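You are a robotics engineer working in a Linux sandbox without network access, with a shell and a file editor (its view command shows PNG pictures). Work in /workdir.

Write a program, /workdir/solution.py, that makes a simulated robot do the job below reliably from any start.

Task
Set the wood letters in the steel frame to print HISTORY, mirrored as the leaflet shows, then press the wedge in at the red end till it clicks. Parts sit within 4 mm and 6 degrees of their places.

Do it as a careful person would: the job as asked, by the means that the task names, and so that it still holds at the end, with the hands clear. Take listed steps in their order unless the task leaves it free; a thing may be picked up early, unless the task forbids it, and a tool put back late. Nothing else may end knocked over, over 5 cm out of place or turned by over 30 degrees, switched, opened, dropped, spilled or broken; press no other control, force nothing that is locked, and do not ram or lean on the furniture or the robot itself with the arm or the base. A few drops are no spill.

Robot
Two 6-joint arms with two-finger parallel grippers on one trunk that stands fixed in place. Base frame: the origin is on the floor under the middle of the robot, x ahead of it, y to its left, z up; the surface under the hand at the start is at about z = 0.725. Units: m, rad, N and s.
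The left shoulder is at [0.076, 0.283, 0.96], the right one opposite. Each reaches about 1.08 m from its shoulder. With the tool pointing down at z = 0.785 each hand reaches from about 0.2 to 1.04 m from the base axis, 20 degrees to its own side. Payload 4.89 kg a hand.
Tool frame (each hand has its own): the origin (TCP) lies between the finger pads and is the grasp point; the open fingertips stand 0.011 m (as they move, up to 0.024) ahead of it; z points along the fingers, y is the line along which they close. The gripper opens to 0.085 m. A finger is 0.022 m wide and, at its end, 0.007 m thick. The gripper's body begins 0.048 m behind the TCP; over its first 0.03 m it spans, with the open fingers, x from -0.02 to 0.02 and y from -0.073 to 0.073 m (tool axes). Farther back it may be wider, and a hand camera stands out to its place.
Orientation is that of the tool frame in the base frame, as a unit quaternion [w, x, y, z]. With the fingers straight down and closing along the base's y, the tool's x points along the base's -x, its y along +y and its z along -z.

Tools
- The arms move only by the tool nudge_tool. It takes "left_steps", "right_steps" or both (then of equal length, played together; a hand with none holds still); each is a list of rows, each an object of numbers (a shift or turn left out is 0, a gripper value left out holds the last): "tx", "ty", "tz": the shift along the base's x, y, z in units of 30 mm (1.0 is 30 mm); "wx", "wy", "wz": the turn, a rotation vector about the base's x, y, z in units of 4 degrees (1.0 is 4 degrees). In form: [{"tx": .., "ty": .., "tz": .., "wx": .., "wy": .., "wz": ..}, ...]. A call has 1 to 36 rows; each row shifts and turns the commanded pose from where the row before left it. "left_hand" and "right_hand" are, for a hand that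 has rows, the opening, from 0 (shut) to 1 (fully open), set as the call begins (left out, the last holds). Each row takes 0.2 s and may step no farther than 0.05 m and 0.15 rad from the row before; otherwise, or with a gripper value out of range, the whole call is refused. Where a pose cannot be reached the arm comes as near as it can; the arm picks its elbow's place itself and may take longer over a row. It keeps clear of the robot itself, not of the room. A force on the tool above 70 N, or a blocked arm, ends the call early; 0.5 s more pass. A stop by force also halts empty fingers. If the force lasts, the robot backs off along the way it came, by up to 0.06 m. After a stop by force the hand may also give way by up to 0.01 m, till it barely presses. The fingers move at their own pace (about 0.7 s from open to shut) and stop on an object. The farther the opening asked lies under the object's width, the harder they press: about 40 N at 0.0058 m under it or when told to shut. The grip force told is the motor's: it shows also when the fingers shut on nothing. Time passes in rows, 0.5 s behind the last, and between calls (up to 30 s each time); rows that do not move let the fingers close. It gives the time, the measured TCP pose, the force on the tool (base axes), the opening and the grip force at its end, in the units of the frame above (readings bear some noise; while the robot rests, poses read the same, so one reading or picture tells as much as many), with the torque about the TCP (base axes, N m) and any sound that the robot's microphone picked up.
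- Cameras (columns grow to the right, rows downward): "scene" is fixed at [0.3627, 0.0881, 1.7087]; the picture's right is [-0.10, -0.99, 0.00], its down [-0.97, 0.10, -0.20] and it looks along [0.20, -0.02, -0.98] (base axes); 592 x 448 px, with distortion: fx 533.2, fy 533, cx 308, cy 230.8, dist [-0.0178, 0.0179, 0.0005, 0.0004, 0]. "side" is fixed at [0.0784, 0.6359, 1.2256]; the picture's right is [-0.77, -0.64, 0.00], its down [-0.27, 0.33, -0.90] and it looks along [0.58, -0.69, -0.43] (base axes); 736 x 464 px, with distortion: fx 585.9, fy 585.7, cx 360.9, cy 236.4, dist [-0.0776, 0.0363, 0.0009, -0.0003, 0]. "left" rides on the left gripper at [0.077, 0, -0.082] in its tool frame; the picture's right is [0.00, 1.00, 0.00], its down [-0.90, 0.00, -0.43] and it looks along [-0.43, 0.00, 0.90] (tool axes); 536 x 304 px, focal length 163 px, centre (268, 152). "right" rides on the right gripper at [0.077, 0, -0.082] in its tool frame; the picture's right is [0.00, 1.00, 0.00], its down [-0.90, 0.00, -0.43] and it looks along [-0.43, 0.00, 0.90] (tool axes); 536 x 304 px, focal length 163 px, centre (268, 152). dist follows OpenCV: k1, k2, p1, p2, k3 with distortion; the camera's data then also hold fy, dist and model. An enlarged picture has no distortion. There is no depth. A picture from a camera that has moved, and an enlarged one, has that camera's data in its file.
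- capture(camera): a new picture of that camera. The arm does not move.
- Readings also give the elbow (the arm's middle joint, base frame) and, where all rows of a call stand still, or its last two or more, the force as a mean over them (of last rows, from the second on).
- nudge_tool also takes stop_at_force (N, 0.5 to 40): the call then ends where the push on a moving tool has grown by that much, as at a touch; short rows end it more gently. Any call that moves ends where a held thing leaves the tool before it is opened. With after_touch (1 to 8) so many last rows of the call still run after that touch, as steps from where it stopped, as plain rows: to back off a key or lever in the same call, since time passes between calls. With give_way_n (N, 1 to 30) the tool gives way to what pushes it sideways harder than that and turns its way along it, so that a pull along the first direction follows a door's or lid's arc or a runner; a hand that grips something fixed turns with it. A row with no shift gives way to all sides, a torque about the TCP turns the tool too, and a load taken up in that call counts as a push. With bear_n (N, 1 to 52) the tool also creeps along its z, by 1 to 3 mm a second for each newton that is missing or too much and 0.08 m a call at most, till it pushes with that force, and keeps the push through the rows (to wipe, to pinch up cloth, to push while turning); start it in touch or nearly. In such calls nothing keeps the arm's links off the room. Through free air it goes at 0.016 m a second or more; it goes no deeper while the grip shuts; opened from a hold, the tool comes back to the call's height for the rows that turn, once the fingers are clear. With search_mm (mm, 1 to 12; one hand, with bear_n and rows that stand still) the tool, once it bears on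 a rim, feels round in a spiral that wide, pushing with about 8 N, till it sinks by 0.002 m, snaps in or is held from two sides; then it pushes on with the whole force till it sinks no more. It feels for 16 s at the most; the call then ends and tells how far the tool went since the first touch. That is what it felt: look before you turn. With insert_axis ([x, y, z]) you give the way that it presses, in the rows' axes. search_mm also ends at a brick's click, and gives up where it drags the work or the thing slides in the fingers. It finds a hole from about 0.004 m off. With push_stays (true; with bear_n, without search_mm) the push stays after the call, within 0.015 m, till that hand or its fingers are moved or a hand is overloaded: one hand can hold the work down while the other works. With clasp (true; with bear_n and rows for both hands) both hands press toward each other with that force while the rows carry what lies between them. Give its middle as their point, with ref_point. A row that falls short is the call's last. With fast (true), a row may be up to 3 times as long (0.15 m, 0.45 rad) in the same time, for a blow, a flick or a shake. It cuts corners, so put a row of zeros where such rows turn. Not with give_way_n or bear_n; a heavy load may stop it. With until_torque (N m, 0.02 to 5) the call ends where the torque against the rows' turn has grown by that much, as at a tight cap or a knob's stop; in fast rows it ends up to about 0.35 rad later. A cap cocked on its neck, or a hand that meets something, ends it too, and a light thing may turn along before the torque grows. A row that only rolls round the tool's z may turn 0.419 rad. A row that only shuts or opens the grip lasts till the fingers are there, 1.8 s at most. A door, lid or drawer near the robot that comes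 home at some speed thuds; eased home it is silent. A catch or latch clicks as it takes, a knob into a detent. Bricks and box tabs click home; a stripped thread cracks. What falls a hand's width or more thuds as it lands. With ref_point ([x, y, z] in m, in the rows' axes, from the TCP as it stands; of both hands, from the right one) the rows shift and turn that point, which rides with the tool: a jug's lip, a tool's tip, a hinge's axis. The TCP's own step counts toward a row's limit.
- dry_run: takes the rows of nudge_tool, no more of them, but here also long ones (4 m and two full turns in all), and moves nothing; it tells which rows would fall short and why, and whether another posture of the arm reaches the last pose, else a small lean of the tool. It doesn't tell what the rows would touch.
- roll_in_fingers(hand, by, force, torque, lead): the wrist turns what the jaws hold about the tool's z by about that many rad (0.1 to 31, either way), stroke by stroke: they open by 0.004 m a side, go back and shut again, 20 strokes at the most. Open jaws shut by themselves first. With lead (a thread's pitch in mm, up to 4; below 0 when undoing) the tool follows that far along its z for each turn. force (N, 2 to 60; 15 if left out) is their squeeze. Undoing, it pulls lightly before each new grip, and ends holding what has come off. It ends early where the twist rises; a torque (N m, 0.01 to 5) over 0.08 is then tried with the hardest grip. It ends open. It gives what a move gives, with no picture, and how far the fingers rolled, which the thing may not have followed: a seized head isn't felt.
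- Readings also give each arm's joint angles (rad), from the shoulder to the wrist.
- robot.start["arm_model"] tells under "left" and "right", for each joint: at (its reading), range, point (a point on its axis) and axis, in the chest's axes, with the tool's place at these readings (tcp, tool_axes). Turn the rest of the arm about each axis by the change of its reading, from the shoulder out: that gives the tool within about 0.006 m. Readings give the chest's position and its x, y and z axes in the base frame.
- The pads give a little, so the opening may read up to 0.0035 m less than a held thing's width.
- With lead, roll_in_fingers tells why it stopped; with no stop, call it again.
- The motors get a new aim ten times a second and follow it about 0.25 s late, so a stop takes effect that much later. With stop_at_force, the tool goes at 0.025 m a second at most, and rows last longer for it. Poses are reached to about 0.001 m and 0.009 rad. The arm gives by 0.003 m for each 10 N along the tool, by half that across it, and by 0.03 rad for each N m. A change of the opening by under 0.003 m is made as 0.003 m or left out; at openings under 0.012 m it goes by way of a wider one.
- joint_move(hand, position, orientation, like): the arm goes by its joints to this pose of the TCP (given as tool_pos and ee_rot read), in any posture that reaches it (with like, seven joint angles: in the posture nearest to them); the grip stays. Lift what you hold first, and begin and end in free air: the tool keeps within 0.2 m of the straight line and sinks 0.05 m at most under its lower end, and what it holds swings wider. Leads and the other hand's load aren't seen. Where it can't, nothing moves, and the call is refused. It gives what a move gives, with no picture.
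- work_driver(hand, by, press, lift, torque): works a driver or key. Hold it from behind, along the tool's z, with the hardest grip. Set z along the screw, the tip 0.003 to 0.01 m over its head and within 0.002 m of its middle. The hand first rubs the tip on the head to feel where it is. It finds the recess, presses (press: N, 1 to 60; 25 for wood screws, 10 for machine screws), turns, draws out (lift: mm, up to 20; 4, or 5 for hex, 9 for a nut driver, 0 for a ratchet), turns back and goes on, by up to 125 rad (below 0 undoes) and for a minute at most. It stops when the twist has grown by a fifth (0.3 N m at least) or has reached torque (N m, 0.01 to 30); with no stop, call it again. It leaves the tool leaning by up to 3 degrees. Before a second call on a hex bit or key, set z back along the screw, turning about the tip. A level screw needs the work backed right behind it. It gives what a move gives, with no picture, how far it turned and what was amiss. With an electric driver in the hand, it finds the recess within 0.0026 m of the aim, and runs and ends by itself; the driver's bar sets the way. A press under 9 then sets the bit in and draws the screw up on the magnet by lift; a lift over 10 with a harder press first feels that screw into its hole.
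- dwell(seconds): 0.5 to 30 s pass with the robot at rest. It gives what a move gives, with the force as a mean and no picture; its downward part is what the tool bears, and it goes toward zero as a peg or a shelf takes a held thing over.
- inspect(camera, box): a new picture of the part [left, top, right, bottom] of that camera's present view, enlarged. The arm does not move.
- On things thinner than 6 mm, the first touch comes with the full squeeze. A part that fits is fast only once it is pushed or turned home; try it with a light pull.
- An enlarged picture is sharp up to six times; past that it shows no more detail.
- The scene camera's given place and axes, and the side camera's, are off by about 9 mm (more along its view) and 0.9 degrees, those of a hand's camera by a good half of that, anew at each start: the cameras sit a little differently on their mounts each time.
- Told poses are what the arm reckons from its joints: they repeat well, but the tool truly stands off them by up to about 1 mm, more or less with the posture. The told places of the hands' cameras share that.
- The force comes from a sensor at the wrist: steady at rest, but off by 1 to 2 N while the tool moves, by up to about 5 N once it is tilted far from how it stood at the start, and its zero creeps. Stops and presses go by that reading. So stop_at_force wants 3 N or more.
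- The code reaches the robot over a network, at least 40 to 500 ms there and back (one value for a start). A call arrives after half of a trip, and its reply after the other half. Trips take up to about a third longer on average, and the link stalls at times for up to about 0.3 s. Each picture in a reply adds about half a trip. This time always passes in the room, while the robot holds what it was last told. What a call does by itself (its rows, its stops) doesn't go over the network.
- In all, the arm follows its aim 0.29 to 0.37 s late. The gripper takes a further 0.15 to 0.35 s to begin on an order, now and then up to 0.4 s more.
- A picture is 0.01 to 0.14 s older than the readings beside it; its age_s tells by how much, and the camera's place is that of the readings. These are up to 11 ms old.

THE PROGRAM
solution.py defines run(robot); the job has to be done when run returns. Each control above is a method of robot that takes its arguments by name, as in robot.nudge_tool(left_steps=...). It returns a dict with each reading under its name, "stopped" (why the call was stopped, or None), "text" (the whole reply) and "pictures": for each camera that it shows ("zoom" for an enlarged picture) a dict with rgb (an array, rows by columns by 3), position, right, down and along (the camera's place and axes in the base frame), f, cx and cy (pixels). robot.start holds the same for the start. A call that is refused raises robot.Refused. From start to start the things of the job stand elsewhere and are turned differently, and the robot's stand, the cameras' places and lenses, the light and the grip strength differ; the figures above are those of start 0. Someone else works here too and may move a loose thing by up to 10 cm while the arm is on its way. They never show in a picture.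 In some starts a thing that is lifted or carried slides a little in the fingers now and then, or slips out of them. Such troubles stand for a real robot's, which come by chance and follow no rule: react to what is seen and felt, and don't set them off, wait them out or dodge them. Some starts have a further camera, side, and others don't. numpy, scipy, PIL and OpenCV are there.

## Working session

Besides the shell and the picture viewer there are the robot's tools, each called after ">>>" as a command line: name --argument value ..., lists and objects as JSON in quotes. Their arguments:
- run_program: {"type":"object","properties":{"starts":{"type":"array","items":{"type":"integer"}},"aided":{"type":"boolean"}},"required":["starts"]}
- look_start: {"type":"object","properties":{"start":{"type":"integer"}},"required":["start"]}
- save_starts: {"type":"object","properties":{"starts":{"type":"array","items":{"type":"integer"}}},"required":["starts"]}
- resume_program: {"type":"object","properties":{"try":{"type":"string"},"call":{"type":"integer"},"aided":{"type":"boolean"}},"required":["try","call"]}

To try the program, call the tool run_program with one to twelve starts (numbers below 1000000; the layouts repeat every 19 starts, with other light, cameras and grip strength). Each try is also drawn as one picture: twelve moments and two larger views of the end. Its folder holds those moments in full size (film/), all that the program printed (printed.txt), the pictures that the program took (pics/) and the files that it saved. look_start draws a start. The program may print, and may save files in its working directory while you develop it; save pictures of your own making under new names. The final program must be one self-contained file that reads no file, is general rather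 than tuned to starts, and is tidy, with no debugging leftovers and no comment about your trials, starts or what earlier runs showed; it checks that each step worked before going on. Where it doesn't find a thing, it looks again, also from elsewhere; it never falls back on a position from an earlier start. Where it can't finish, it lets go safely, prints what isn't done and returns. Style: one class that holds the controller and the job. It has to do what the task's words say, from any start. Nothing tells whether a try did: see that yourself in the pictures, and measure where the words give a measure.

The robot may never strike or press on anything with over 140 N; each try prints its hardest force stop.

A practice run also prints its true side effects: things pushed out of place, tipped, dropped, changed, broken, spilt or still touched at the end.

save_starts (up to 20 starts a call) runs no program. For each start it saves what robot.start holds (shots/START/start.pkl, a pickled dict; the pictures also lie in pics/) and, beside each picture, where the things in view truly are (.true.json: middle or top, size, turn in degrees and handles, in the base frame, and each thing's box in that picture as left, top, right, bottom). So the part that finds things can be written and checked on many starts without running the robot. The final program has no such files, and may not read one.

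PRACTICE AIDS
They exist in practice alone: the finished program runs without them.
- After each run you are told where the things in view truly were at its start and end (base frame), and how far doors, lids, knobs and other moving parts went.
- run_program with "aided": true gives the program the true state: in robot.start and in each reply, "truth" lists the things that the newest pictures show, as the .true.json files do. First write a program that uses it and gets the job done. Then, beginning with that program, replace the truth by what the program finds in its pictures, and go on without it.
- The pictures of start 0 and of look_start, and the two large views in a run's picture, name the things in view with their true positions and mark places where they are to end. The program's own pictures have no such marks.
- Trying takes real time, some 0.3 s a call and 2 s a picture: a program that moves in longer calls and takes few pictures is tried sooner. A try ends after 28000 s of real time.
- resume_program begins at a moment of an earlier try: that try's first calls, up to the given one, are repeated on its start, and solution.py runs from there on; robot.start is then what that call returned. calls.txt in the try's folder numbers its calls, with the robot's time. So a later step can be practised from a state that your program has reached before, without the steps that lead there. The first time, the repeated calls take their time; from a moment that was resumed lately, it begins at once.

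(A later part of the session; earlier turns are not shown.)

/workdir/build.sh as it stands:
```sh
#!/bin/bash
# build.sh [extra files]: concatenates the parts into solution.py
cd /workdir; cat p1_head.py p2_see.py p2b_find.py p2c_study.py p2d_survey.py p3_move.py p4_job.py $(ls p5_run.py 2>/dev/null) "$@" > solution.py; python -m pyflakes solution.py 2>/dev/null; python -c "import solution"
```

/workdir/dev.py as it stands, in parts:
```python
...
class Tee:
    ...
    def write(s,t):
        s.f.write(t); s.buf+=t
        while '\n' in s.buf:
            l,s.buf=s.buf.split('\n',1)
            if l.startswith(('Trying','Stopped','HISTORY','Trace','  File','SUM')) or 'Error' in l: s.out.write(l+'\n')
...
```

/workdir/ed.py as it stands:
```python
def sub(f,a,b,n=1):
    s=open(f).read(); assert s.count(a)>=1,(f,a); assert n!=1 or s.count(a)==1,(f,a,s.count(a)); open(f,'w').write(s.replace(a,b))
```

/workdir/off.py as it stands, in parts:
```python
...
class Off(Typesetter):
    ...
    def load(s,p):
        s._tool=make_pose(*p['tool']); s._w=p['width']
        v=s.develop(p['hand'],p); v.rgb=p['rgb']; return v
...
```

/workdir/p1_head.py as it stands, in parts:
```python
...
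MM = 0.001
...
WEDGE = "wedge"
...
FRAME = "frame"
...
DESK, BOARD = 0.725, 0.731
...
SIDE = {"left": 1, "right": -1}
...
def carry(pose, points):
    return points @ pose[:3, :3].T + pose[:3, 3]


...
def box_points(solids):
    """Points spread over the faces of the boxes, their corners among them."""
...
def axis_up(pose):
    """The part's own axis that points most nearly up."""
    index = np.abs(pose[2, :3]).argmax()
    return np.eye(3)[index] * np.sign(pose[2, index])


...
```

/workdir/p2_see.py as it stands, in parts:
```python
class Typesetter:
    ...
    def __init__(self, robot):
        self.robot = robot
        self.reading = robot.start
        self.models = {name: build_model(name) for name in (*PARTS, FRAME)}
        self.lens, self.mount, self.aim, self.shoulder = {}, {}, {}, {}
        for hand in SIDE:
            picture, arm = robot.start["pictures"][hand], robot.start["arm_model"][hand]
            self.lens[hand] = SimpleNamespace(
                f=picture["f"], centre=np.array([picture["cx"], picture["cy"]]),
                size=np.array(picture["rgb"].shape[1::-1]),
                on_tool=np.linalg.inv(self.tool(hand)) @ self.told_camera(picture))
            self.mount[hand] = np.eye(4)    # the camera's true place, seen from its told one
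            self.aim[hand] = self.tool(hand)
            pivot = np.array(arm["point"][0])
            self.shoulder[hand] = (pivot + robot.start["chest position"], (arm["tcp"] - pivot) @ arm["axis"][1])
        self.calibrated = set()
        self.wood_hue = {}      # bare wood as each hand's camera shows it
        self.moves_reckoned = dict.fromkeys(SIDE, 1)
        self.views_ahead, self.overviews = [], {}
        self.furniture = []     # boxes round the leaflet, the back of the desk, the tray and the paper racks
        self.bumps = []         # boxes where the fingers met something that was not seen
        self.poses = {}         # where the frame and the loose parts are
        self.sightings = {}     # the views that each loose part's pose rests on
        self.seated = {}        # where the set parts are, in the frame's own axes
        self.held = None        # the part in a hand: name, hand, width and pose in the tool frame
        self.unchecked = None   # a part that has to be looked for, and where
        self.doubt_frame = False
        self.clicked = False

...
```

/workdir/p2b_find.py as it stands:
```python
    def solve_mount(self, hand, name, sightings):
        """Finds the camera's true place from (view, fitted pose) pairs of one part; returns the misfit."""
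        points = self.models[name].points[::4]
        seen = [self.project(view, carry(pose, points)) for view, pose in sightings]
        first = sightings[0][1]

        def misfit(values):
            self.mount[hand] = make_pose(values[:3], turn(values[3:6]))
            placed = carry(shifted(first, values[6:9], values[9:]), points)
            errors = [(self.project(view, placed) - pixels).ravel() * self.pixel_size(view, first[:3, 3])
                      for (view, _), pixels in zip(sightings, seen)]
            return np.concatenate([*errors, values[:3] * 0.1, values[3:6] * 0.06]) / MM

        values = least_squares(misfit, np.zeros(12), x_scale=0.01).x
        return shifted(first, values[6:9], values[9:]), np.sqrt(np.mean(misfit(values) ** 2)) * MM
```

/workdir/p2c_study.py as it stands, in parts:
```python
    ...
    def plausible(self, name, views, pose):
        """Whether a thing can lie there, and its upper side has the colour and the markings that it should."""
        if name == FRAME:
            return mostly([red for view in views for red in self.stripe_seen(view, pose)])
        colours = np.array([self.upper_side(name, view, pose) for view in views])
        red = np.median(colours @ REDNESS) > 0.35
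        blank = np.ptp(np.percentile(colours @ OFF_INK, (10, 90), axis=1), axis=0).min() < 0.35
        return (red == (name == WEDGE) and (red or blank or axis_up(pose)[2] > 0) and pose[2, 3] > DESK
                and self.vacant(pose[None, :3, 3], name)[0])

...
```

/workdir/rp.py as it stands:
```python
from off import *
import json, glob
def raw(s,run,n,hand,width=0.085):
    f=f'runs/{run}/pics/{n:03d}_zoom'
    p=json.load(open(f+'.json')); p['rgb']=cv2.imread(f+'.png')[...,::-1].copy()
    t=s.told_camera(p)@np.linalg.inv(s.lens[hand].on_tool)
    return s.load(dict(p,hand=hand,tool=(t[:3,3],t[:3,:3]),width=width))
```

```bash
cd /workdir; for k in 1908 1909 1913; do echo == $k; grep -n "LEAFLET\|PICK\|Trying\|IDENT\|implaus" runs/037_start$k/log.txt | cut -c1-110; done; grep -n "PICK O" -A4 runs/037_start1908/log.txt | cut -c1-150;  grep -n "PICK T" -A26 runs/037_start1913/log.txt | cut -c1-170 | head -60
```

```text
== 1908
4:LEAFLET corner [687.1 145.9 725. ] yaw 7.0 up [0.891 0.    0.454]
44:LEAFLET corner [685.7 143.1 725. ] yaw 6.5 up [0.891 0.    0.454]
60:IDENTIFY ['wedge'] [604. -17. 741.]
70:IDENTIFY ['wedge'] [ 534. -292.  741.]
76:PICK H left merit 4.4 opening 54 width 40 
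96:PICK I right merit 4.1 opening 54 width 40 
122:PICK S right merit 4.0 opening 54 width 40 
144:PICK T left merit 3.9 opening 50 width 40 
167:PICK O left merit 4.0 opening 54 width 40 
189:PICK R left merit 4.2 opening 54 width 40 
211:PICK Y right merit 4.0 opening 54 width 40 
264:PICK wedge right merit 4.2 opening 34 width 20 [ 540.  -210.   741.2] yaw 90.0 up [0. 0. 1.]
275:IDENTIFY ['wedge'] [ 540. -210.  742.]
309:PICK wedge right merit 4.1 opening 54 width 40 
== 1909
4:LEAFLET corner [690.7 145.  725. ] yaw 9.5 up [0.891 0.    0.454]
49:LEAFLET corner [689.9 139.3 725. ] yaw 9.0 up [0.891 0.    0.454]
72:IDENTIFY ['wedge'] [ 537. -238.  741.]
79:IDENTIFY ['H'] [486. 123. 741.]
90:IDENTIFY ['H'] [641. 369. 741.]
106:PICK H left merit 4.4 opening 54 width 40 
125:PICK I right merit 4.2 opening 54 width 40 
148:PICK S right merit 1.9 opening 46 width 40 
170:PICK T left merit 4.0 opening 54 width 40 
193:PICK O left merit 4.0 opening 54 width 40 
215:PICK R left merit 4.2 opening 54 width 40 
237:PICK Y right merit 4.0 opening 54 width 40 
287:PICK wedge right merit 4.2 opening 54 width 40 
== 1913
4:LEAFLET corner [797.2 197.9 725. ] yaw -1.5 up [0.891 0.    0.454]
44:LEAFLET corner [794.4 191.8 725. ] yaw -2.5 up [0.891 0.    0.454]
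60:IDENTIFY ['wedge'] [ 585. -238.  741.]
68:PICK H left merit 4.1 opening 46 width 32 [640.  150.  741.2] yaw 90.0 up [0. 0. 1.]
81:PICK H left merit 3.9 opening 54 width 40 
100:PICK I right merit 4.2 opening 54 width 40 
123:PICK S right merit 3.9 opening 54 width 40 
145:PICK T left merit 3.6 opening 54 width 40 
156:IDENTIFY ['T'] [730. 172. 734.]
166:Trying again: the fingers did not get hold of T.
174:PICK T left merit 3.8 opening 54 width 40 [620.  180.  741.2] yaw 180.0 up [0. 0. 1.]
187:PICK T right merit 3.5 opening 54 width 40 
210:PICK O left merit 3.9 opening 54 width 40 
233:PICK R left merit 4.1 opening 54 width 40 
255:PICK Y right merit 3.9 opening 54 width 40 
306:PICK wedge right merit 4.1 opening 54 width 40 
167:PICK O left merit 4.0 opening 54 width 40 
168-  #124 t=274 l x8 {'left_hand': 0.635} -> [636.8, 301.6, 814.7] F[1.2, -0.9, -0.5] w53.5 
169-    fit O v[43] 0.82 [636.5 284.1 739.3] yaw 156.1 up [-0.095  0.2    0.975]
170-    fit O v[22, 43] 0.82 [636.4 284.2 739.6] yaw 155.9 up [-0.092  0.206  0.974]
171-  #126 t=277 l x12 {'stop_at_force': 8} -> [636.8, 290.0, 763.0] F[0.7, -0.5, 0.2] w53.5 
145:PICK T left merit 3.6 opening 54 width 40 
146-  #115 t=220 r x15 {} -> [399.7, -480.5, 949.3] F[0.3, -0.1, -0.6] w46.8 
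147-  #116 t=226 l x22 {'left_hand': 0.635} -> [731.8, 171.4, 815.9] F[-0.3, -0.1, -0.5] w53.6 
148-    fit T v[40] 0.88 [729.2 172.3 735. ] yaw 156.1 up [0. 0. 1.]
149-    fit T v[22, 40] 0.79 [729.5 172.1 735.6] yaw 156.2 up [0.003 0.    1.   ]
150-  #118 t=229 l x13 {'stop_at_force': 8} -> [730.5, 172.2, 761.0] F[0.3, 0.2, 0.0] w53.6 
151-  #119 t=231 l x1 {'left_hand': 0.0} -> [730.4, 172.2, 760.9] F[0.1, 0.1, 0.1] w0.0 
152-  #120 t=233 l x1 {'left_hand': 0.635} -> [730.4, 172.2, 760.9] F[0.0, 0.1, 0.0] w54.0 
153-  #121 t=234 l x4 {} -> [730.1, 172.3, 816.0] F[0.1, 0.0, -0.6] w54.0 
154-  #122 t=239 l x20 {'left_hand': 1.0} -> [729.9, 172.7, 815.7] F[0.2, 0.0, -0.5] w85.3 
155-    search(0.3s) T v[41] 0.07 [738.5 185.3 740.2] yaw -22.3 up [-0.021  0.349  0.937]
156-IDENTIFY ['T'] [730. 172. 734.]
157-  #124 t=243 l x15 {'left_hand': 1.0} -> [729.8, 172.2, 815.7] F[0.2, 0.0, -0.8] w85.3 
158-  #126 t=247 l x15 {'left_hand': 1.0} -> [729.9, 171.9, 815.1] F[0.4, -0.2, -0.2] w85.3 
159-  #128 t=251 l x15 {'left_hand': 1.0} -> [730.0, 172.3, 815.7] F[0.2, 0.4, -0.2] w85.3 
160-    search(2.0s) T v[42, 43, 44] 0.18 [759.6 209.4 763.9] yaw 159.3 up [-0.178 -0.078  0.981]
161-    search(5.1s) T v[42, 43, 44] 0.30 [693.3 152.2 758.4] yaw 25.5 up [ 0.978  0.084 -0.189]
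162-    search(6.9s) T v[42, 43, 44] 0.26 [749.1 214.9 735.2] yaw -112.2 up [ 0.075 -0.009  0.997]
163-    search(21.5s) T v[42, 43, 44] 0.30 [693.3 152.2 758.4] yaw 25.5 up [ 0.978  0.084 -0.189]
164-    search(6.1s) T v[42, 43, 44] 0.28 [723.4 187.6 760.9] yaw -9.5 up [0.845 0.054 0.532]
165-    search(21.4s) T v[42, 43, 44] 0.32 [691.5 148.2 753.2] yaw -82.7 up [ 0.676 -0.688 -0.262]
166-Trying again: the fingers did not get hold of T.
167-  #130 t=285 l x16 {'left_hand': 1.0} -> [640.7, 180.5, 1010.7] F[-0.2, 0.4, -0.5] w85.3 
168-  #132 t=288 l x10 {} -> [400.3, 480.4, 950.7] F[0.4, -0.4, -0.3] w85.3 
169-  #133 t=291 r x10 {'right_hand': 1.0} -> [640.0, -180.3, 1009.1] F[0.8, 0.1, 0.4] w85.3 
170-  #135 t=297 r x10 {} -> [399.6, -480.3, 949.6] F[0.2, 0.3, 0.1] w85.3 
171-  #136 t=301 l x12 {'left_hand': 1.0} -> [749.6, 228.1, 822.6] F[0.1, -0.1, -0.3] w85.3 
--
174:PICK T left merit 3.8 opening 54 width 40 [620.  180.  741.2] yaw 180.0 up [0. 0. 1.]
175-  #140 t=309 l x9 {'left_hand': 0.635} -> [755.2, 229.2, 815.5] F[-0.2, -0.4, -0.2] w54.0 
176-    fit T v[49] 0.86 [754.1 229.7 734.4] yaw 157.4 up [0.006 0.001 1.   ]
177-    fit T v[47, 49] 0.85 [754.2 229.6 734.4] yaw 157.3 up [0.006 0.006 1.   ]
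178-  #142 t=312 l x13 {'stop_at_force': 8} -> [755.3, 228.9, 758.0] F[0.2, 0.0, 0.2] w54.0 
179-  #143 t=314 l x1 {'left_hand': 0.0} -> [755.3, 228.9, 758.2] F[0.3, -0.4, 0.8] w40.0 
180-  #144 t=315 l x4 {} -> [754.3, 230.0, 814.9] F[0.1, -0.4, -0.2] w40.0 
181-  #145 t=317 l x5 {} -> [620.2, 180.3, 785.8] F[0.5, -0.1, -0.1] w40.0 
182-  #146 t=320 l x15 {'stop_at_force': 4} -> [620.5, 179.9, 764.1] F[0.3, -0.3, 1.1] w40.0 stopped in row 12 (left hand): the force on the tool changed by as much as wa
183-  #147 t=321 l x1 {'left_hand': 0.612} -> [620.5, 179.9, 764.1] F[0.3, -0.1, 0.5] w51.5 
184-  #148 t=323 l x4 {} -> [619.8, 180.1, 815.0] F[0.4, -0.1, -0.6] w51.5 
185-  #149 t=325 l x2 {'left_hand': 1.0} -> [620.4, 180.0, 819.9] F[0.3, -0.2, -0.4] w85.3 
186-    search(0.2s) T v[50] 0.87 [619.2 179.7 740.8] yaw 179.7 up [ 0.007 -0.     1.   ]
187:PICK T right merit 3.5 opening 54 width 40 
188-  #151 t=328 l x10 {} -> [400.1, 479.1, 949.6] F[0.2, -0.6, -0.5] w85.3 
189-  #152 t=332 r x18 {'right_hand': 0.635} -> [618.7, 179.9, 814.8] F[1.0, 0.6, 0.0] w54.4 
190-    fit T v[51] 0.87 [619.  180.3 741.1] yaw 179.9 up [ 0.012 -0.008  1.   ]
191-    fit T v[50, 51] 0.80 [618.8 180.  741.6] yaw 179.7 up [0.009 0.001 1.   ]
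192-  #154 t=336 r x11 {'stop_at_force': 8} -> [618.8, 179.9, 764.8] F[0.0, -0.1, 0.2] w54.4 
193-  #155 t=338 r x1 {'right_hand': 0.0} -> [618.9, 179.9, 765.0] F[0.4, 0.3, 0.2] w40.0 
194-  #156 t=339 r x4 {} -> [618.8, 180.2, 814.8] F[0.3, 0.2, -0.5] w40.0 
195-  #157 t=344 r x20 {} -> [629.2, 48.8, 814.9] F[0.2, 0.1, 0.1] w40.0 
196-    search(0.1s) T v[52] 0.77 [628.5  49.4 790.7] yaw -16.2 up [ 0.007 -0.004  1.   ]
197-    grip change [-0.9 -0.5  0.4] [-0.   0.4  0. ]
198-    fit frame v[52] 0.67 [615.6  52.3 731.9] yaw -16.5 up [ 0.001 -0.003  1.   ]
199-    fit S v[52] 0.80 [658.7  39.9 743.8] yaw -15.5 up [ 0.001 -0.003  1.   ]
200-    search(0.0s) S v[52] 0.80 [658.6  39.9 743.5] yaw -15.5 up [ 0.001 -0.003  1.   ]
201-    seat S True [-0.4  0.3 -2.6] [ 0.  -0.   0.9]
202-  #159 t=345 r x1 {} -> [633.8, 46.5, 802.4] F[0.5, 0.4, 0.1] w40.0 
203-  #160 t=348 r x8 {'stop_at_force': 12} -> [634.0, 46.5, 770.7] F[0.6, 0.1, 0.1] w40.0 
204-  #161 t=349 r x4 {'stop_at_force': 8} -> [635.8, 46.3, 771.0] F[-2.9, 1.0, 0.3] w40.0 
205-  #162 t=350 r x1 {'right_hand': 0.553} -> [636.8, 46.0, 770.7] F[0.5, 0.2, 0.3] w46.8 
```

```bash
cd /workdir && sed -n 9,105p runs/037_start1909/log.txt | grep -v "^  #" | cut -c1-140; head -30 xp.py; sed -n 236,246p runs/036_start1908/calls.txt
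```

```text
    search(0.9s) S v[4] 0.81 [ 598.7 -247.3  743.6] yaw 85.6 up [0.002 0.006 1.   ]
    search(0.9s) S v[5] 0.82 [ 599.8 -247.   743.1] yaw 85.3 up [-0.     0.006  1.   ]
    search(0.5s) S v[6] 0.82 [ 598.2 -247.2  743.6] yaw 85.7 up [0.006 0.    1.   ]
    search(0.8s) S v[7] 0.81 [ 597.  -250.5  743.1] yaw 86.1 up [0.011 0.032 0.999]
    search(0.8s) S v[8] 0.81 [ 599.5 -247.8  741.8] yaw 85.8 up [0.01  0.002 1.   ]
    search(0.7s) S v[9] 0.82 [ 602.3 -247.8  743.5] yaw 85.6 up [ 0.008 -0.011  1.   ]
    search(0.8s) S v[10] 0.82 [ 598.4 -247.2  743.5] yaw 85.5 up [0.002 0.008 1.   ]
    mount right [-1.6  1.5  2.1] [ 0.27 -0.32 -0.14] misfit 0.142
    fit S v[4, 5, 6, 7, 8, 9, 10] 0.80 [ 599.8 -249.7  742.6] yaw 85.7 up [-0.     0.017  1.   ]
    wood [ 0.14820419 -0.2583595 ]
    search(0.5s) H v[11] 0.79 [467.3 135.8 738.7] yaw 84.8 up [ 0.029 -0.22   0.975]
    search(0.4s) H v[12] 0.27 [488.9 121.3 733.3] yaw 179.5 up [-0.051  0.033  0.998]
    wood None
    search(0.4s) R v[13] 0.78 [534.3 249.  740.9] yaw -30.8 up [0.011 0.01  1.   ]
    search(0.5s) R v[14] 0.86 [534.3 249.5 741.3] yaw -30.9 up [0.002 0.016 1.   ]
    search(0.4s) R v[15] 0.86 [533.9 249.  740.4] yaw -30.5 up [0.002 0.025 1.   ]
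    search(0.4s) R v[16] 0.82 [528.7 244.7 740.2] yaw -30.6 up [-0.007  0.003  1.   ]
    search(0.5s) R v[17] 0.75 [535.3 248.8 739.7] yaw -30.3 up [0.009 0.013 1.   ]
    search(0.9s) R v[18] 0.81 [539.1 244.4 740.6] yaw -30.5 up [0.009 0.005 1.   ]
    search(0.5s) R v[19] 0.78 [534.4 249.1 740.8] yaw -30.8 up [0.009 0.009 1.   ]
    mount left [-3.1  1.7  0.8] [ 0.51 -0.72 -0.01] misfit 0.121
    fit R v[13, 14, 15, 16, 17, 18, 19] 0.80 [534.  243.8 740.7] yaw -31.0 up [ 0.007 -0.001  1.   ]
    wood [ 0.10008018 -0.2193557 ]
LEAFLET corner [689.9 139.3 725. ] yaw 9.0 up [0.891 0.    0.454]
TRAY [(array([ 456., -558.]), array([ 680., -340.]))]
    search(0.6s) frame v[20, 21] 0.60 [551.6  -6.2 733. ] yaw -90.1 up [0.003 0.009 1.   ]
    search(0.8s) O v[22] 0.84 [641.4 275.8 740.2] yaw 130.5 up [ 0.    -0.003  1.   ]
    search(0.3s) T v[23] 0.85 [637.2 195.8 739.8] yaw 168.3 up [ 0.004 -0.001  1.   ]
    search(0.3s) I v[24] 0.78 [ 480.8 -155.   742.1] yaw 41.4 up [0.005 0.012 1.   ]
    search(0.3s) H v[25] 0.15 [452.5 122.5 736.8] yaw 178.3 up [0.465 0.025 0.885]
    search(0.3s) Y v[26] 0.81 [ 602.4 -181.5  742.2] yaw -179.8 up [ 0.01  -0.007  1.   ]
    search(0.9s) H v[27] 0.21 [826.6 395.8 746.6] yaw -140.4 up [ 0.066 -0.239  0.969]
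IDENTIFY ['wedge'] [ 537. -238.  741.]
    search(1.4s) wedge v[28, 29, 30] 0.68 [ 540.  -236.7  743.3] yaw -134.7 up [-0.007  0.001  1.   ]
    search(3.0s) wedge v[28, 29, 30] 0.50 [ 539.7 -236.4  748.5] yaw 45.3 up [-0.012  0.02  -1.   ]
IDENTIFY ['H'] [486. 123. 741.]
    search(1.7s) H v[31, 32, 33] 0.14 [492.6  96.  734.9] yaw -0.3 up [ 0.097 -0.004  0.995]
    search(2.4s) H v[31, 32, 33] 0.29 [491.6  95.8 734.8] yaw -0.4 up [-0.15   0.007 -0.989]
    search(5.6s) H v[31, 32, 33] 0.17 [494.5  95.7 735.7] yaw 179.7 up [-0.35   0.     0.937]
    search(9.8s) H v[31, 32, 33] 0.29 [502.3  89.7 756.3] yaw -116.6 up [ 0.957 -0.27   0.103]
    search(5.7s) H v[31, 32, 33] 0.20 [493.2  91.7 725.2] yaw 179.9 up [-0.44   0.004  0.898]
    search(9.6s) H v[31, 32, 33] 0.26 [471.6  98.4 771.7] yaw -108.8 up [ 0.886  0.423 -0.189]
IDENTIFY ['H'] [641. 369. 741.]
    search(1.8s) H v[34, 35, 36] 0.17 [663.2 358.9 766.4] yaw 82.6 up [-0.017  0.006  1.   ]
    search(2.4s) H v[34, 35, 36] 0.43 [613.8 372.4 730.4] yaw 172.7 up [-0.022  0.029 -0.999]
    search(6.0s) H v[34, 35, 36] 0.24 [614.9 385.6 730.2] yaw -7.8 up [-0.161 -0.037  0.986]
    search(10.7s) H v[34, 35, 36] 0.29 [622.  390.1 743.7] yaw -94.1 up [ 0.945 -0.019  0.326]
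    search(6.4s) H v[34, 35, 36] 0.17 [663.2 358.9 766.4] yaw 82.6 up [-0.017  0.006  1.   ]
    search(10.9s) H v[34, 35, 36] 0.38 [612.5 372.4 732.5] yaw 173.1 up [ 0.124  0.036 -0.992]
    search(0.3s) H v[39] 0.80 [407.  209.9 733.7] yaw 48.5 up [-0.001 -0.006  1.   ]
import numpy as np
def mk(robot,hand='left'):
    def go(shift,n=4,z=4,w=(0,0,0),**k):
        rows=[dict(tx=shift[0]/30/n,ty=shift[1]/30/n,tz=shift[2]/30/n,wx=w[0]/4/n,wy=w[1]/4/n,wz=w[2]/4/n)]*n+[dict(tx=0)]*z
        r=robot.nudge_tool(**{hand+'_steps':rows},**k)
        print(np.round(shift,1),k,np.round(np.array(r[hand+'_tool_pos'])*1000,1),r[hand+'_ft_force'],r[hand+'_wrist_torque'],(r['stopped'] or '')[:70],'SNAP' if 'heard' in r['text'] else '')
        return r
    return go
236 755.3 s nudge_tool
237 755.5 s inspect
238 758.2 s nudge_tool
239 758.4 s inspect
240 760.2 s nudge_tool
241 760.4 s inspect
242 762.8 s nudge_tool
243 763.0 s inspect
244 766.0 s nudge_tool
245 768.9 s nudge_tool
246 769.1 s inspect
```

```bash
cd /workdir && python - <<'E'
from ed import sub
sub('p2c_study.py','''        return (red == (name == WEDGE) and (red or blank or axis_up(pose)[2] > 0) and pose[2, 3] > DESK
''','''        lowest = carry(pose, box_points(self.models[name].solids))[:, 2].min()
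        return (red == (name == WEDGE) and (red or blank or axis_up(pose)[2] > 0) and lowest > DESK - 7 * MM
''')
import pickle, numpy as np
st=pickle.load(open('shots/8/start.pkl','rb'))
arm={h:{k:np.array(st['arm_model'][h][k]).tolist() for k in ('point','axis','tcp')} for h in ('left','right')}
open('resume.py','w').write(f'''
_run=run
class Shim:
    def __init__(s,r):
        s.r=r; s.start=dict(r.dwell(seconds=0.5)); s.start['arm_model']={arm!r}
        s.start['pictures']={{h:r.capture(camera=h)['pictures'][h] for h in SIDE}}
    def __getattr__(s,k): return getattr(s.r,k)
def run(robot): _run(Shim(robot))
''')
E
cat > e10.py <<'E'
from rp import *
s=Off(); L=[]
for f in sorted(glob.glob('runs/0[123]*/dev.pkl')):
    if int(f[5:8])<17: continue
    pics,log,_=pickle.load(open(f,'rb'))
    for name,vs,pose,score,mounts in log:
        if name!=FRAME and pose is not None and score>.62 and not np.allclose(mounts[pics[vs[0]]['hand']],np.eye(4)):
            L.append((round((carry(pose,box_points(s.models[name].solids))[:,2].min()-DESK)*1000,1),name,f[5:-8],len(vs),round(score,2)))
print(len(L),[tuple(map(str,l)) for l in sorted(L)[:8]])
E
python e10.py; ./build.sh dev.py resume.py
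```

```text
1770 [('-3.6', 'I', '037_start1911', '1', '0.75'), ('-3.1', 'T', '029_start131', '1', '0.73'), ('-3.1', 'T', '034_start95', '1', '0.78'), ('-3.0', 'T', '028_start35', '1', '0.7'), ('-2.8', 'T', '034_start95', '1', '0.83'), ('-2.8', 'T', '037_start1911', '1', '0.77'), ('-2.6', 'T', '034_start95', '2', '0.82'), ('-2.4', 'I', '020_start51', '1', '0.79')]
```

>>> resume_program --try "036_start1908" --call 243

```text
start 1908: the program ran to its end; ended at 1128 s after 173 calls; force stops 0; side effects: none; picture: runs/038_start1908/film.png
truly, at the start (base frame, m): steel type frame middle [0.535, 0.032, 0.738], turned 144.0 degrees; wood letter h middle [0.47, 0.18, 0.742], turned 135.0 degrees; wood letter i middle [0.521, -0.199, 0.743], turned -81.0 degrees; wood letter s middle [0.6, -0.25, 0.743], turned -95.0 degrees; wood letter t middle [0.661, 0.22, 0.737], turned -173.0 degrees; wood letter o middle [0.636, 0.285, 0.742], turned -24.0 degrees; wood letter r middle [0.549, 0.268, 0.743], turned -158.0 degrees; wood letter y middle [0.602, -0.182, 0.743], turned 180.0 degrees; red locking wedge middle [0.535, -0.29, 0.739], turned -147.0 degrees; pocket diary middle [0.686, 0.427, 0.733], turned -81.0 degrees; blue folder middle [0.865, -0.439, 0.986], turned -89.0 degrees; stack of papers middle [0.865, -0.436, 0.973], turned -90.0 degrees; folded glasses middle [0.93, 0.355, 0.787], turned -60.0 degrees; black folder middle [0.867, -0.434, 0.96], turned -90.0 degrees; stack of papers middle [0.865, -0.436, 0.947], turned -91.0 degrees; radio tuning dial middle [0.947, 0.537, 0.873], turned to 35.0 degrees (shut 0.0, open 280.0)
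truly, at the end (base frame, m): steel type frame middle [0.536, 0.032, 0.738], turned 144.0 degrees; wood letter h middle [0.456, 0.091, 0.747], turned 144.0 degrees; wood letter i middle [0.476, 0.076, 0.747], turned -36.0 degrees; wood letter s middle [0.492, 0.063, 0.747], turned -36.0 degrees; wood letter t middle [0.513, 0.049, 0.747], turned 144.0 degrees; wood letter o middle [0.537, 0.031, 0.747], turned -36.0 degrees; wood letter r middle [0.563, 0.012, 0.747], turned 144.0 degrees; wood letter y middle [0.587, -0.006, 0.747], turned 144.0 degrees; red locking wedge middle [0.607, -0.02, 0.745], turned -36.0 degrees; in tray middle [0.57, -0.462, 0.747], turned -90.0 degrees; computer mouse middle [0.415, 0.745, 0.746], turned -40.0 degrees; mouse mat middle [0.4, 0.735, 0.726], turned -58.0 degrees; pocket diary middle [0.686, 0.427, 0.733], turned -81.0 degrees
truly, parts that move: radio tuning dial turns from 0 (shut) to 280 (open) degrees: 35 at the start, 35 to 35 on the way, 35 at the end; disc player play key slides from 0 (shut) to 2 (open) mm: -0 at the start, -0 to -0 on the way, -0 at the end; radio aerial turns from 0 (shut) to 115 (open) degrees: -0 at the start, -0 to -0 on the way, -0 at the end; radio volume dial turns from 0 (shut) to 240 (open) degrees: 0 at the start, 0 to 0 on the way, 0 at the end; disc player lid turns from 0 (shut) to 75 (open) degrees: -0 at the start, -0 to -0 on the way, -0 at the end
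HISTORY is set and the wedge has clicked home.
SUM cpu 70
```

```bash
cd /workdir && grep -n "PICK O" -A4 runs/038_start1908/log.txt | cut -c1-150; grep -n "PICK" runs/038_start1908/log.txt | cut -c1-100; ./build.sh; awk 'length>120' solution.py | wc -l; tail -3 solution.py; md5sum solution.py; python - <<'E'
import ast,re
src=open('solution.py').read(); t=ast.parse(src)
names=[n.name for n in ast.walk(t) if isinstance(n,(ast.FunctionDef,ast.ClassDef))]+[x.id for n in t.body if isinstance(n,ast.Assign) for tg in n.targets for x in ast.walk(tg) if isinstance(x,ast.Name)]
print('unused',[n for n in names if len(re.findall(r'\b'+n+r'\b',src))<2])
E
sed -n 738,775p solution.py; cp solution.py final_v2.py
```

```text
75:PICK O left merit 3.9 opening 54 width 40 
76-  #66 t=930 r x16 {} -> [400.0, -479.4, 950.2] F[0.6, 0.7, -1.1] w85.1 
77-  #67 t=933 l x10 {'left_hand': 0.635} -> [690.2, 288.6, 814.3] F[0.1, 0.4, 1.0] w54.3 
78-    fit O v[31] 0.85 [689.6 289.1 734.4] yaw 150.3 up [-0.001 -0.003  1.   ]
79-    fit O v[21, 31] 0.84 [689.6 289.1 734.5] yaw 150.3 up [ 0.001 -0.002  1.   ]
75:PICK O left merit 3.9 opening 54 width 40 
98:PICK R left merit 4.2 opening 54 width 40 
120:PICK Y right merit 4.0 opening 54 width 40 
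173:PICK wedge right merit 4.2 opening 30 width 20 [ 540.  -210.   741.2] yaw 90.0 up [0. 0. 1.]
218:PICK wedge right merit 4.1 opening 54 width 40 
0

def run(robot):
    Typesetter(robot).run()
618445939cc34703d3ec411e38ed19a6  solution.py
unused ['__init__']
            self.mount[hand] = np.eye(4)

    # ---------------------------------------------------------------- searching the desk

    def look_ahead(self):
        """Takes two pictures of the back of the desk, side by side."""
        for y in (0.10, 0.0):
            self.travel("left", make_pose((0.61, y, 0.98), pointing_down(0, -20 * DEG)))
            self.views_ahead.append(self.snap("left", (0.5, 0.4), 0.4))

    def find_leaflet(self):
        """Puts boxes round the leaflet and round whatever stands farther back on the desk."""
        up_slope, middle, whole = np.arange(0.01, 0.2, 3 * MM), spread(0.24, 3 * MM), spread(0.42, 3 * MM)

        def plane(foot, yaw):
            return make_pose((foot, 0, DESK), turn(yaw * Z) @ turn(-LEAFLET_SLOPE * Y))

        def pictures(stand, up, across):
            sheet = carry(plane(*stand), grid(up, across, [0]).reshape(len(up), -1, 3))
            return np.array([self.sample(view.colour, self.project(view, sheet)) for view in self.views_ahead])

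        def likeness(stand):
            first, second = (np.tanh(np.diff(cv2.GaussianBlur(picture, (0, 0), 1), axis=1) / 0.04)
                             for picture in pictures(stand, up_slope, middle))
            return np.mean(first * second) - 0.25 * np.mean((first - second) ** 2)

        def contrast_at_foot(stand):
            return np.tanh(np.diff(whiteness(pictures(stand, (-4 * MM, 4 * MM), middle)), axis=1) / 0.5).mean()

        # The two pictures look alike on the leaflet's plane, which meets the desk where the white begins.
        stand = max(grid(np.arange(0.62, 0.9, 3 * MM), spread(14 * DEG, 2 * DEG)), key=likeness)
        stand = max(stand + grid(spread(20 * MM, MM), spread(5 * DEG, 0.5 * DEG)), key=contrast_at_foot)
        white = np.percentile(whiteness(pictures(stand, up_slope, whole)), 60, axis=(0, 1))
        left_end = max(whole[whole > 0], key=lambda y: white[(whole <= y) & (whole > y - LEAFLET_WIDTH)].mean())
        self.furniture[:2] = [box((-0.2, -0.6, -0.4), (0.32, left_end + 15 * MM, 0), plane(*stand)),
                              box((-0.2, -0.6, -0.4), (0.32, 0.7, 0), plane(stand[0] + 0.1, 0))]

    def find_tray(self, view):
```

>>> run_program --starts '[1900,1910,1912,1914,1915,1916]'

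```text
start 1900: the program ran to its end; ended at 514 s after 234 calls; force stops 0; side effects: none; picture: runs/039_start1900/film.png
truly, at the start (base frame, m): steel type frame middle [0.602, 0.05, 0.738], turned -90.0 degrees; wood letter h middle [0.522, 0.195, 0.742], turned -160.0 degrees; wood letter i middle [0.568, -0.13, 0.743], turned -90.0 degrees; wood letter s middle [0.65, -0.2, 0.743], turned -95.0 degrees; wood letter t middle [0.72, 0.172, 0.737], turned 13.0 degrees; wood letter o middle [0.702, 0.34, 0.74], turned 90.0 degrees; wood letter r middle [0.568, 0.297, 0.743], turned 90.0 degrees; wood letter y middle [0.652, -0.132, 0.743], turned 180.0 degrees; red locking wedge middle [0.545, -0.178, 0.741], turned -36.0 degrees; in tray middle [0.62, -0.412, 0.747], turned -90.0 degrees; pocket diary middle [0.787, 0.458, 0.733], turned -90.0 degrees; blue folder middle [0.915, -0.389, 0.986], turned -89.0 degrees; wood type board middle [0.61, 0.05, 0.728], turned -90.0 degrees; stack of papers middle [0.915, -0.386, 0.973], turned -90.0 degrees; black folder middle [0.917, -0.384, 0.96], turned -90.0 degrees; stack of papers middle [0.915, -0.386, 0.947], turned -91.0 degrees
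truly, at the end (base frame, m): steel type frame middle [0.602, 0.05, 0.738], turned -90.0 degrees; wood letter h middle [0.602, -0.049, 0.747], turned 90.0 degrees; wood letter i middle [0.601, -0.023, 0.747], turned 90.0 degrees; wood letter s middle [0.602, -0.002, 0.747], turned 90.0 degrees; wood letter t middle [0.601, 0.023, 0.747], turned -90.0 degrees; wood letter o middle [0.602, 0.053, 0.747], turned -90.0 degrees; wood letter r middle [0.602, 0.085, 0.747], turned -90.0 degrees; wood letter y middle [0.602, 0.114, 0.747], turned -90.0 degrees; red locking wedge middle [0.602, 0.139, 0.745], turned -91.0 degrees; in tray middle [0.62, -0.412, 0.747], turned -90.0 degrees; mouse mat middle [0.45, 0.785, 0.726], turned -58.0 degrees; computer mouse middle [0.465, 0.795, 0.746], turned -40.0 degrees; pocket diary middle [0.787, 0.458, 0.733], turned -90.0 degrees
truly, parts that move: disc player play key slides from 0 (shut) to 2 (open) mm: -0 at the start, -0 to -0 on the way, -0 at the end; disc player lid turns from 0 (shut) to 75 (open) degrees: -0 at the start, -0 to -0 on the way, -0 at the end
HISTORY is set and the wedge has clicked home.

start 1910: the program ran to its end; ended at 554 s after 223 calls; force stops 0; side effects: none; picture: runs/039_start1910/film.png
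truly, at the start (base frame, m): steel type frame middle [0.552, 0.0, 0.738], turned -90.0 degrees; wood letter h middle [0.527, 0.198, 0.743], turned -106.0 degrees; wood letter i middle [0.471, -0.158, 0.742], turned 84.0 degrees; wood letter s middle [0.6, -0.25, 0.743], turned -95.0 degrees; wood letter t middle [0.623, 0.092, 0.743], turned -80.0 degrees; wood letter o middle [0.6, 0.246, 0.743], turned 0.0 degrees; wood letter r middle [0.518, 0.247, 0.743], turned 90.0 degrees; wood letter y middle [0.602, -0.182, 0.743], turned 180.0 degrees; red locking wedge middle [0.537, -0.243, 0.741], turned -76.0 degrees; stack of papers middle [0.865, -0.436, 0.973], turned -90.0 degrees; black folder middle [0.867, -0.434, 0.96], turned -90.0 degrees; stack of papers middle [0.865, -0.436, 0.947], turned -91.0 degrees; blue folder middle [0.865, -0.439, 0.986], turned -89.0 degrees; black folder middle [0.865, -0.435, 0.933], turned -91.0 degrees; stack of papers middle [0.863, -0.437, 0.885], turned -90.0 degrees; stack of papers middle [0.866, -0.438, 0.875], turned -91.0 degrees
truly, at the end (base frame, m): steel type frame middle [0.552, 0.0, 0.738], turned -90.0 degrees; wood letter h middle [0.551, -0.1, 0.747], turned 90.0 degrees; wood letter i middle [0.551, -0.075, 0.747], turned 90.0 degrees; wood letter s middle [0.552, -0.054, 0.747], turned 90.0 degrees; wood letter t middle [0.552, -0.029, 0.747], turned -90.0 degrees; wood letter o middle [0.551, 0.001, 0.747], turned -90.0 degrees; wood letter r middle [0.552, 0.033, 0.747], turned -90.0 degrees; wood letter y middle [0.552, 0.063, 0.747], turned -90.0 degrees; red locking wedge middle [0.552, 0.089, 0.745], turned 90.0 degrees; in tray middle [0.57, -0.462, 0.747], turned -90.0 degrees; computer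 mouse middle [0.415, 0.745, 0.746], turned -40.0 degrees; mouse mat middle [0.4, 0.735, 0.726], turned -58.0 degrees; pocket diary middle [0.725, 0.342, 0.733], turned -77.0 degrees
truly, parts that move: disc player play key slides from 0 (shut) to 2 (open) mm: -0 at the start, -0 to -0 on the way, -0 at the end; disc player lid turns from 0 (shut) to 75 (open) degrees: -0 at the start, -0 to -0 on the way, -0 at the end
HISTORY is set and the wedge has clicked home.

start 1912: the program ran to its end; ended at 445 s after 222 calls; force stops 0; side effects: none; picture: runs/039_start1912/film.png
truly, at the start (base frame, m): steel type frame middle [0.548, -0.003, 0.738], turned -89.0 degrees; wood letter h middle [0.514, 0.177, 0.743], turned -83.0 degrees; wood letter i middle [0.476, -0.159, 0.743], turned 149.0 degrees; wood letter s middle [0.6, -0.252, 0.743], turned -94.0 degrees; wood letter t middle [0.634, 0.106, 0.743], turned -148.0 degrees; wood letter o middle [0.593, 0.244, 0.743], turned 1.0 degrees; wood letter r middle [0.511, 0.244, 0.743], turned 91.0 degrees; wood letter y middle [0.601, -0.184, 0.743], turned -179.0 degrees; red locking wedge middle [0.546, -0.257, 0.741], turned 36.0 degrees; blue folder middle [0.865, -0.439, 0.986], turned -89.0 degrees; stack of papers middle [0.865, -0.436, 0.973], turned -90.0 degrees; black folder middle [0.867, -0.434, 0.96], turned -90.0 degrees; stack of papers middle [0.865, -0.436, 0.947], turned -91.0 degrees; black folder middle [0.865, -0.435, 0.933], turned -91.0 degrees; stack of papers middle [0.863, -0.437, 0.885], turned -90.0 degrees; stack of papers middle [0.866, -0.438, 0.875], turned -91.0 degrees
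truly, at the end (base frame, m): steel type frame middle [0.549, -0.003, 0.738], turned -89.0 degrees; wood letter h middle [0.55, -0.102, 0.747], turned -89.0 degrees; wood letter i middle [0.55, -0.077, 0.747], turned 91.0 degrees; wood letter s middle [0.549, -0.056, 0.747], turned -89.0 degrees; wood letter t middle [0.549, -0.031, 0.747], turned -89.0 degrees; wood letter o middle [0.548, -0.001, 0.747], turned -89.0 degrees; wood letter r middle [0.548, 0.031, 0.747], turned -89.0 degrees; wood letter y middle [0.548, 0.061, 0.747], turned -89.0 degrees; red locking wedge middle [0.547, 0.086, 0.745], turned -90.0 degrees; in tray middle [0.57, -0.462, 0.747], turned -90.0 degrees; computer mouse middle [0.415, 0.745, 0.746], turned -40.0 degrees; mouse mat middle [0.4, 0.735, 0.726], turned -58.0 degrees; pocket diary middle [0.736, 0.357, 0.733], turned -82.0 degrees
truly, parts that move: disc player play key slides from 0 (shut) to 2 (open) mm: -0 at the start, -0 to -0 on the way, -0 at the end; disc player lid turns from 0 (shut) to 75 (open) degrees: -0 at the start, -0 to -0 on the way, -0 at the end
Trying again: the fingers did not get hold of R.
HISTORY is set and the wedge has clicked home.

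start 1914: the program ran to its end; ended at 438 s after 197 calls; force stops 0; side effects: none; picture: runs/039_start1914/film.png
truly, at the start (base frame, m): steel type frame middle [0.602, -0.05, 0.738], turned -90.0 degrees; wood letter h middle [0.57, 0.13, 0.743], turned -84.0 degrees; wood letter i middle [0.548, -0.206, 0.743], turned 88.0 degrees; wood letter s middle [0.65, -0.3, 0.743], turned -95.0 degrees; wood letter t middle [0.717, 0.037, 0.737], turned -176.0 degrees; wood letter o middle [0.684, 0.212, 0.743], turned 43.0 degrees; wood letter r middle [0.579, 0.205, 0.743], turned 57.0 degrees; wood letter y middle [0.652, -0.232, 0.743], turned 180.0 degrees; red locking wedge middle [0.579, -0.266, 0.741], turned 28.0 degrees; stack of papers middle [0.915, -0.486, 0.973], turned -90.0 degrees; black folder middle [0.917, -0.484, 0.96], turned -90.0 degrees; wood type leaflet middle [0.873, -0.128, 0.858], turned -93.0 degrees; stack of papers middle [0.915, -0.486, 0.947], turned -91.0 degrees; blue folder middle [0.915, -0.489, 0.986], turned -89.0 degrees; black folder middle [0.915, -0.485, 0.933], turned -91.0 degrees; stack of papers middle [0.913, -0.487, 0.885], turned -90.0 degrees
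truly, at the end (base frame, m): steel type frame middle [0.602, -0.05, 0.738], turned -90.0 degrees; wood letter h middle [0.602, -0.15, 0.747], turned -90.0 degrees; wood letter i middle [0.602, -0.125, 0.747], turned -90.0 degrees; wood letter s middle [0.602, -0.104, 0.747], turned 90.0 degrees; wood letter t middle [0.602, -0.079, 0.747], turned -90.0 degrees; wood letter o middle [0.602, -0.049, 0.747], turned -90.0 degrees; wood letter r middle [0.602, -0.017, 0.747], turned -90.0 degrees; wood letter y middle [0.602, 0.013, 0.747], turned -90.0 degrees; red locking wedge middle [0.602, 0.039, 0.745], turned -90.0 degrees; computer mouse middle [0.465, 0.695, 0.746], turned -40.0 degrees; mouse mat middle [0.45, 0.685, 0.726], turned -58.0 degrees; in tray middle [0.62, -0.512, 0.747], turned -90.0 degrees; pocket diary middle [0.743, 0.312, 0.733], turned -109.0 degrees
truly, parts that move: disc player play key slides from 0 (shut) to 2 (open) mm: -0 at the start, -0 to -0 on the way, -0 at the end; disc player lid turns from 0 (shut) to 75 (open) degrees: -0 at the start, -0 to -0 on the way, -0 at the end
HISTORY is set and the wedge has clicked home.

start 1915: the program ran to its end; ended at 619 s after 260 calls; force stops 0; side effects: none; picture: runs/039_start1915/film.png
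truly, at the start (base frame, m): steel type frame middle [0.567, -0.089, 0.738], turned -10.0 degrees; wood letter h middle [0.57, 0.08, 0.743], turned -84.0 degrees; wood letter i middle [0.533, -0.265, 0.743], turned -40.0 degrees; wood letter s middle [0.65, -0.35, 0.743], turned -95.0 degrees; wood letter t middle [0.619, 0.012, 0.743], turned 92.0 degrees; wood letter o middle [0.666, 0.19, 0.741], turned 177.0 degrees; wood letter r middle [0.597, 0.185, 0.742], turned -4.0 degrees; wood letter y middle [0.652, -0.282, 0.743], turned 180.0 degrees; red locking wedge middle [0.592, -0.34, 0.741], turned -149.0 degrees; in tray middle [0.62, -0.562, 0.747], turned -90.0 degrees; blue folder middle [0.915, -0.539, 0.986], turned -89.0 degrees; stack of papers middle [0.915, -0.536, 0.973], turned -90.0 degrees; black folder middle [0.917, -0.534, 0.96], turned -90.0 degrees; stack of papers middle [0.915, -0.536, 0.947], turned -91.0 degrees; black folder middle [0.915, -0.535, 0.933], turned -91.0 degrees; wood type leaflet middle [0.857, -0.159, 0.858], turned -90.0 degrees
truly, at the end (base frame, m): steel type frame middle [0.567, -0.089, 0.738], turned -10.0 degrees; wood letter h middle [0.665, -0.106, 0.747], turned -10.0 degrees; wood letter i middle [0.641, -0.101, 0.747], turned -10.0 degrees; wood letter s middle [0.62, -0.098, 0.747], turned -10.0 degrees; wood letter t middle [0.595, -0.094, 0.747], turned -10.0 degrees; wood letter o middle [0.566, -0.088, 0.747], turned 170.0 degrees; wood letter r middle [0.534, -0.083, 0.747], turned -10.0 degrees; wood letter y middle [0.505, -0.078, 0.747], turned -10.0 degrees; red locking wedge middle [0.48, -0.073, 0.745], turned 171.0 degrees; computer mouse middle [0.465, 0.645, 0.746], turned -40.0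 degrees; mouse mat middle [0.45, 0.635, 0.726], turned -58.0 degrees; in tray middle [0.62, -0.562, 0.747], turned -90.0 degrees
truly, parts that move: disc player play key slides from 0 (shut) to 2 (open) mm: -0 at the start, -0 to -0 on the way, -0 at the end; disc player lid turns from 0 (shut) to 75 (open) degrees: -0 at the start, -0 to -0 on the way, -0 at the end
HISTORY is set and the wedge has clicked home.

start 1916: the program ran to its end; ended at 398 s after 197 calls; force stops 0; side effects: none; picture: runs/039_start1916/film.png
truly, at the start (base frame, m): steel type frame middle [0.561, -0.031, 0.738], turned -162.0 degrees; wood letter h middle [0.52, 0.18, 0.743], turned -84.0 degrees; wood letter i middle [0.518, -0.18, 0.743], turned -90.0 degrees; wood letter s middle [0.6, -0.25, 0.743], turned -95.0 degrees; wood letter t middle [0.663, 0.097, 0.74], turned 65.0 degrees; wood letter o middle [0.626, 0.246, 0.743], turned -136.0 degrees; wood letter r middle [0.547, 0.243, 0.743], turned 61.0 degrees; wood letter y middle [0.602, -0.182, 0.743], turned 180.0 degrees; red locking wedge middle [0.531, -0.224, 0.741], turned 79.0 degrees; blue folder middle [0.865, -0.439, 0.986], turned -89.0 degrees; stack of papers middle [0.865, -0.436, 0.973], turned -90.0 degrees; black folder middle [0.867, -0.434, 0.96], turned -90.0 degrees; stack of papers middle [0.865, -0.436, 0.947], turned -91.0 degrees; black folder middle [0.865, -0.435, 0.933], turned -91.0 degrees; stack of papers middle [0.863, -0.437, 0.885], turned -90.0 degrees; stack of papers middle [0.866, -0.438, 0.875], turned -91.0 degrees
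truly, at the end (base frame, m): steel type frame middle [0.561, -0.031, 0.738], turned -163.0 degrees; wood letter h middle [0.466, -0.061, 0.747], turned -163.0 degrees; wood letter i middle [0.49, -0.054, 0.747], turned -163.0 degrees; wood letter s middle [0.51, -0.048, 0.747], turned -163.0 degrees; wood letter t middle [0.534, -0.04, 0.747], turned -163.0 degrees; wood letter o middle [0.562, -0.031, 0.747], turned 17.0 degrees; wood letter r middle [0.593, -0.022, 0.747], turned -163.0 degrees; wood letter y middle [0.621, -0.013, 0.747], turned -163.0 degrees; red locking wedge middle [0.646, -0.005, 0.745], turned 17.0 degrees; in tray middle [0.57, -0.462, 0.747], turned -90.0 degrees; computer mouse middle [0.415, 0.745, 0.746], turned -40.0 degrees; mouse mat middle [0.4, 0.735, 0.726], turned -58.0 degrees; pocket diary middle [0.702, 0.335, 0.733], turned -89.0 degrees
truly, parts that move: disc player play key slides from 0 (shut) to 2 (open) mm: -0 at the start, -0 to -0 on the way, -0 at the end; disc player lid turns from 0 (shut) to 75 (open) degrees: -0 at the start, -0 to -0 on the way, -0 at the end
HISTORY is set and the wedge has clicked home.
```

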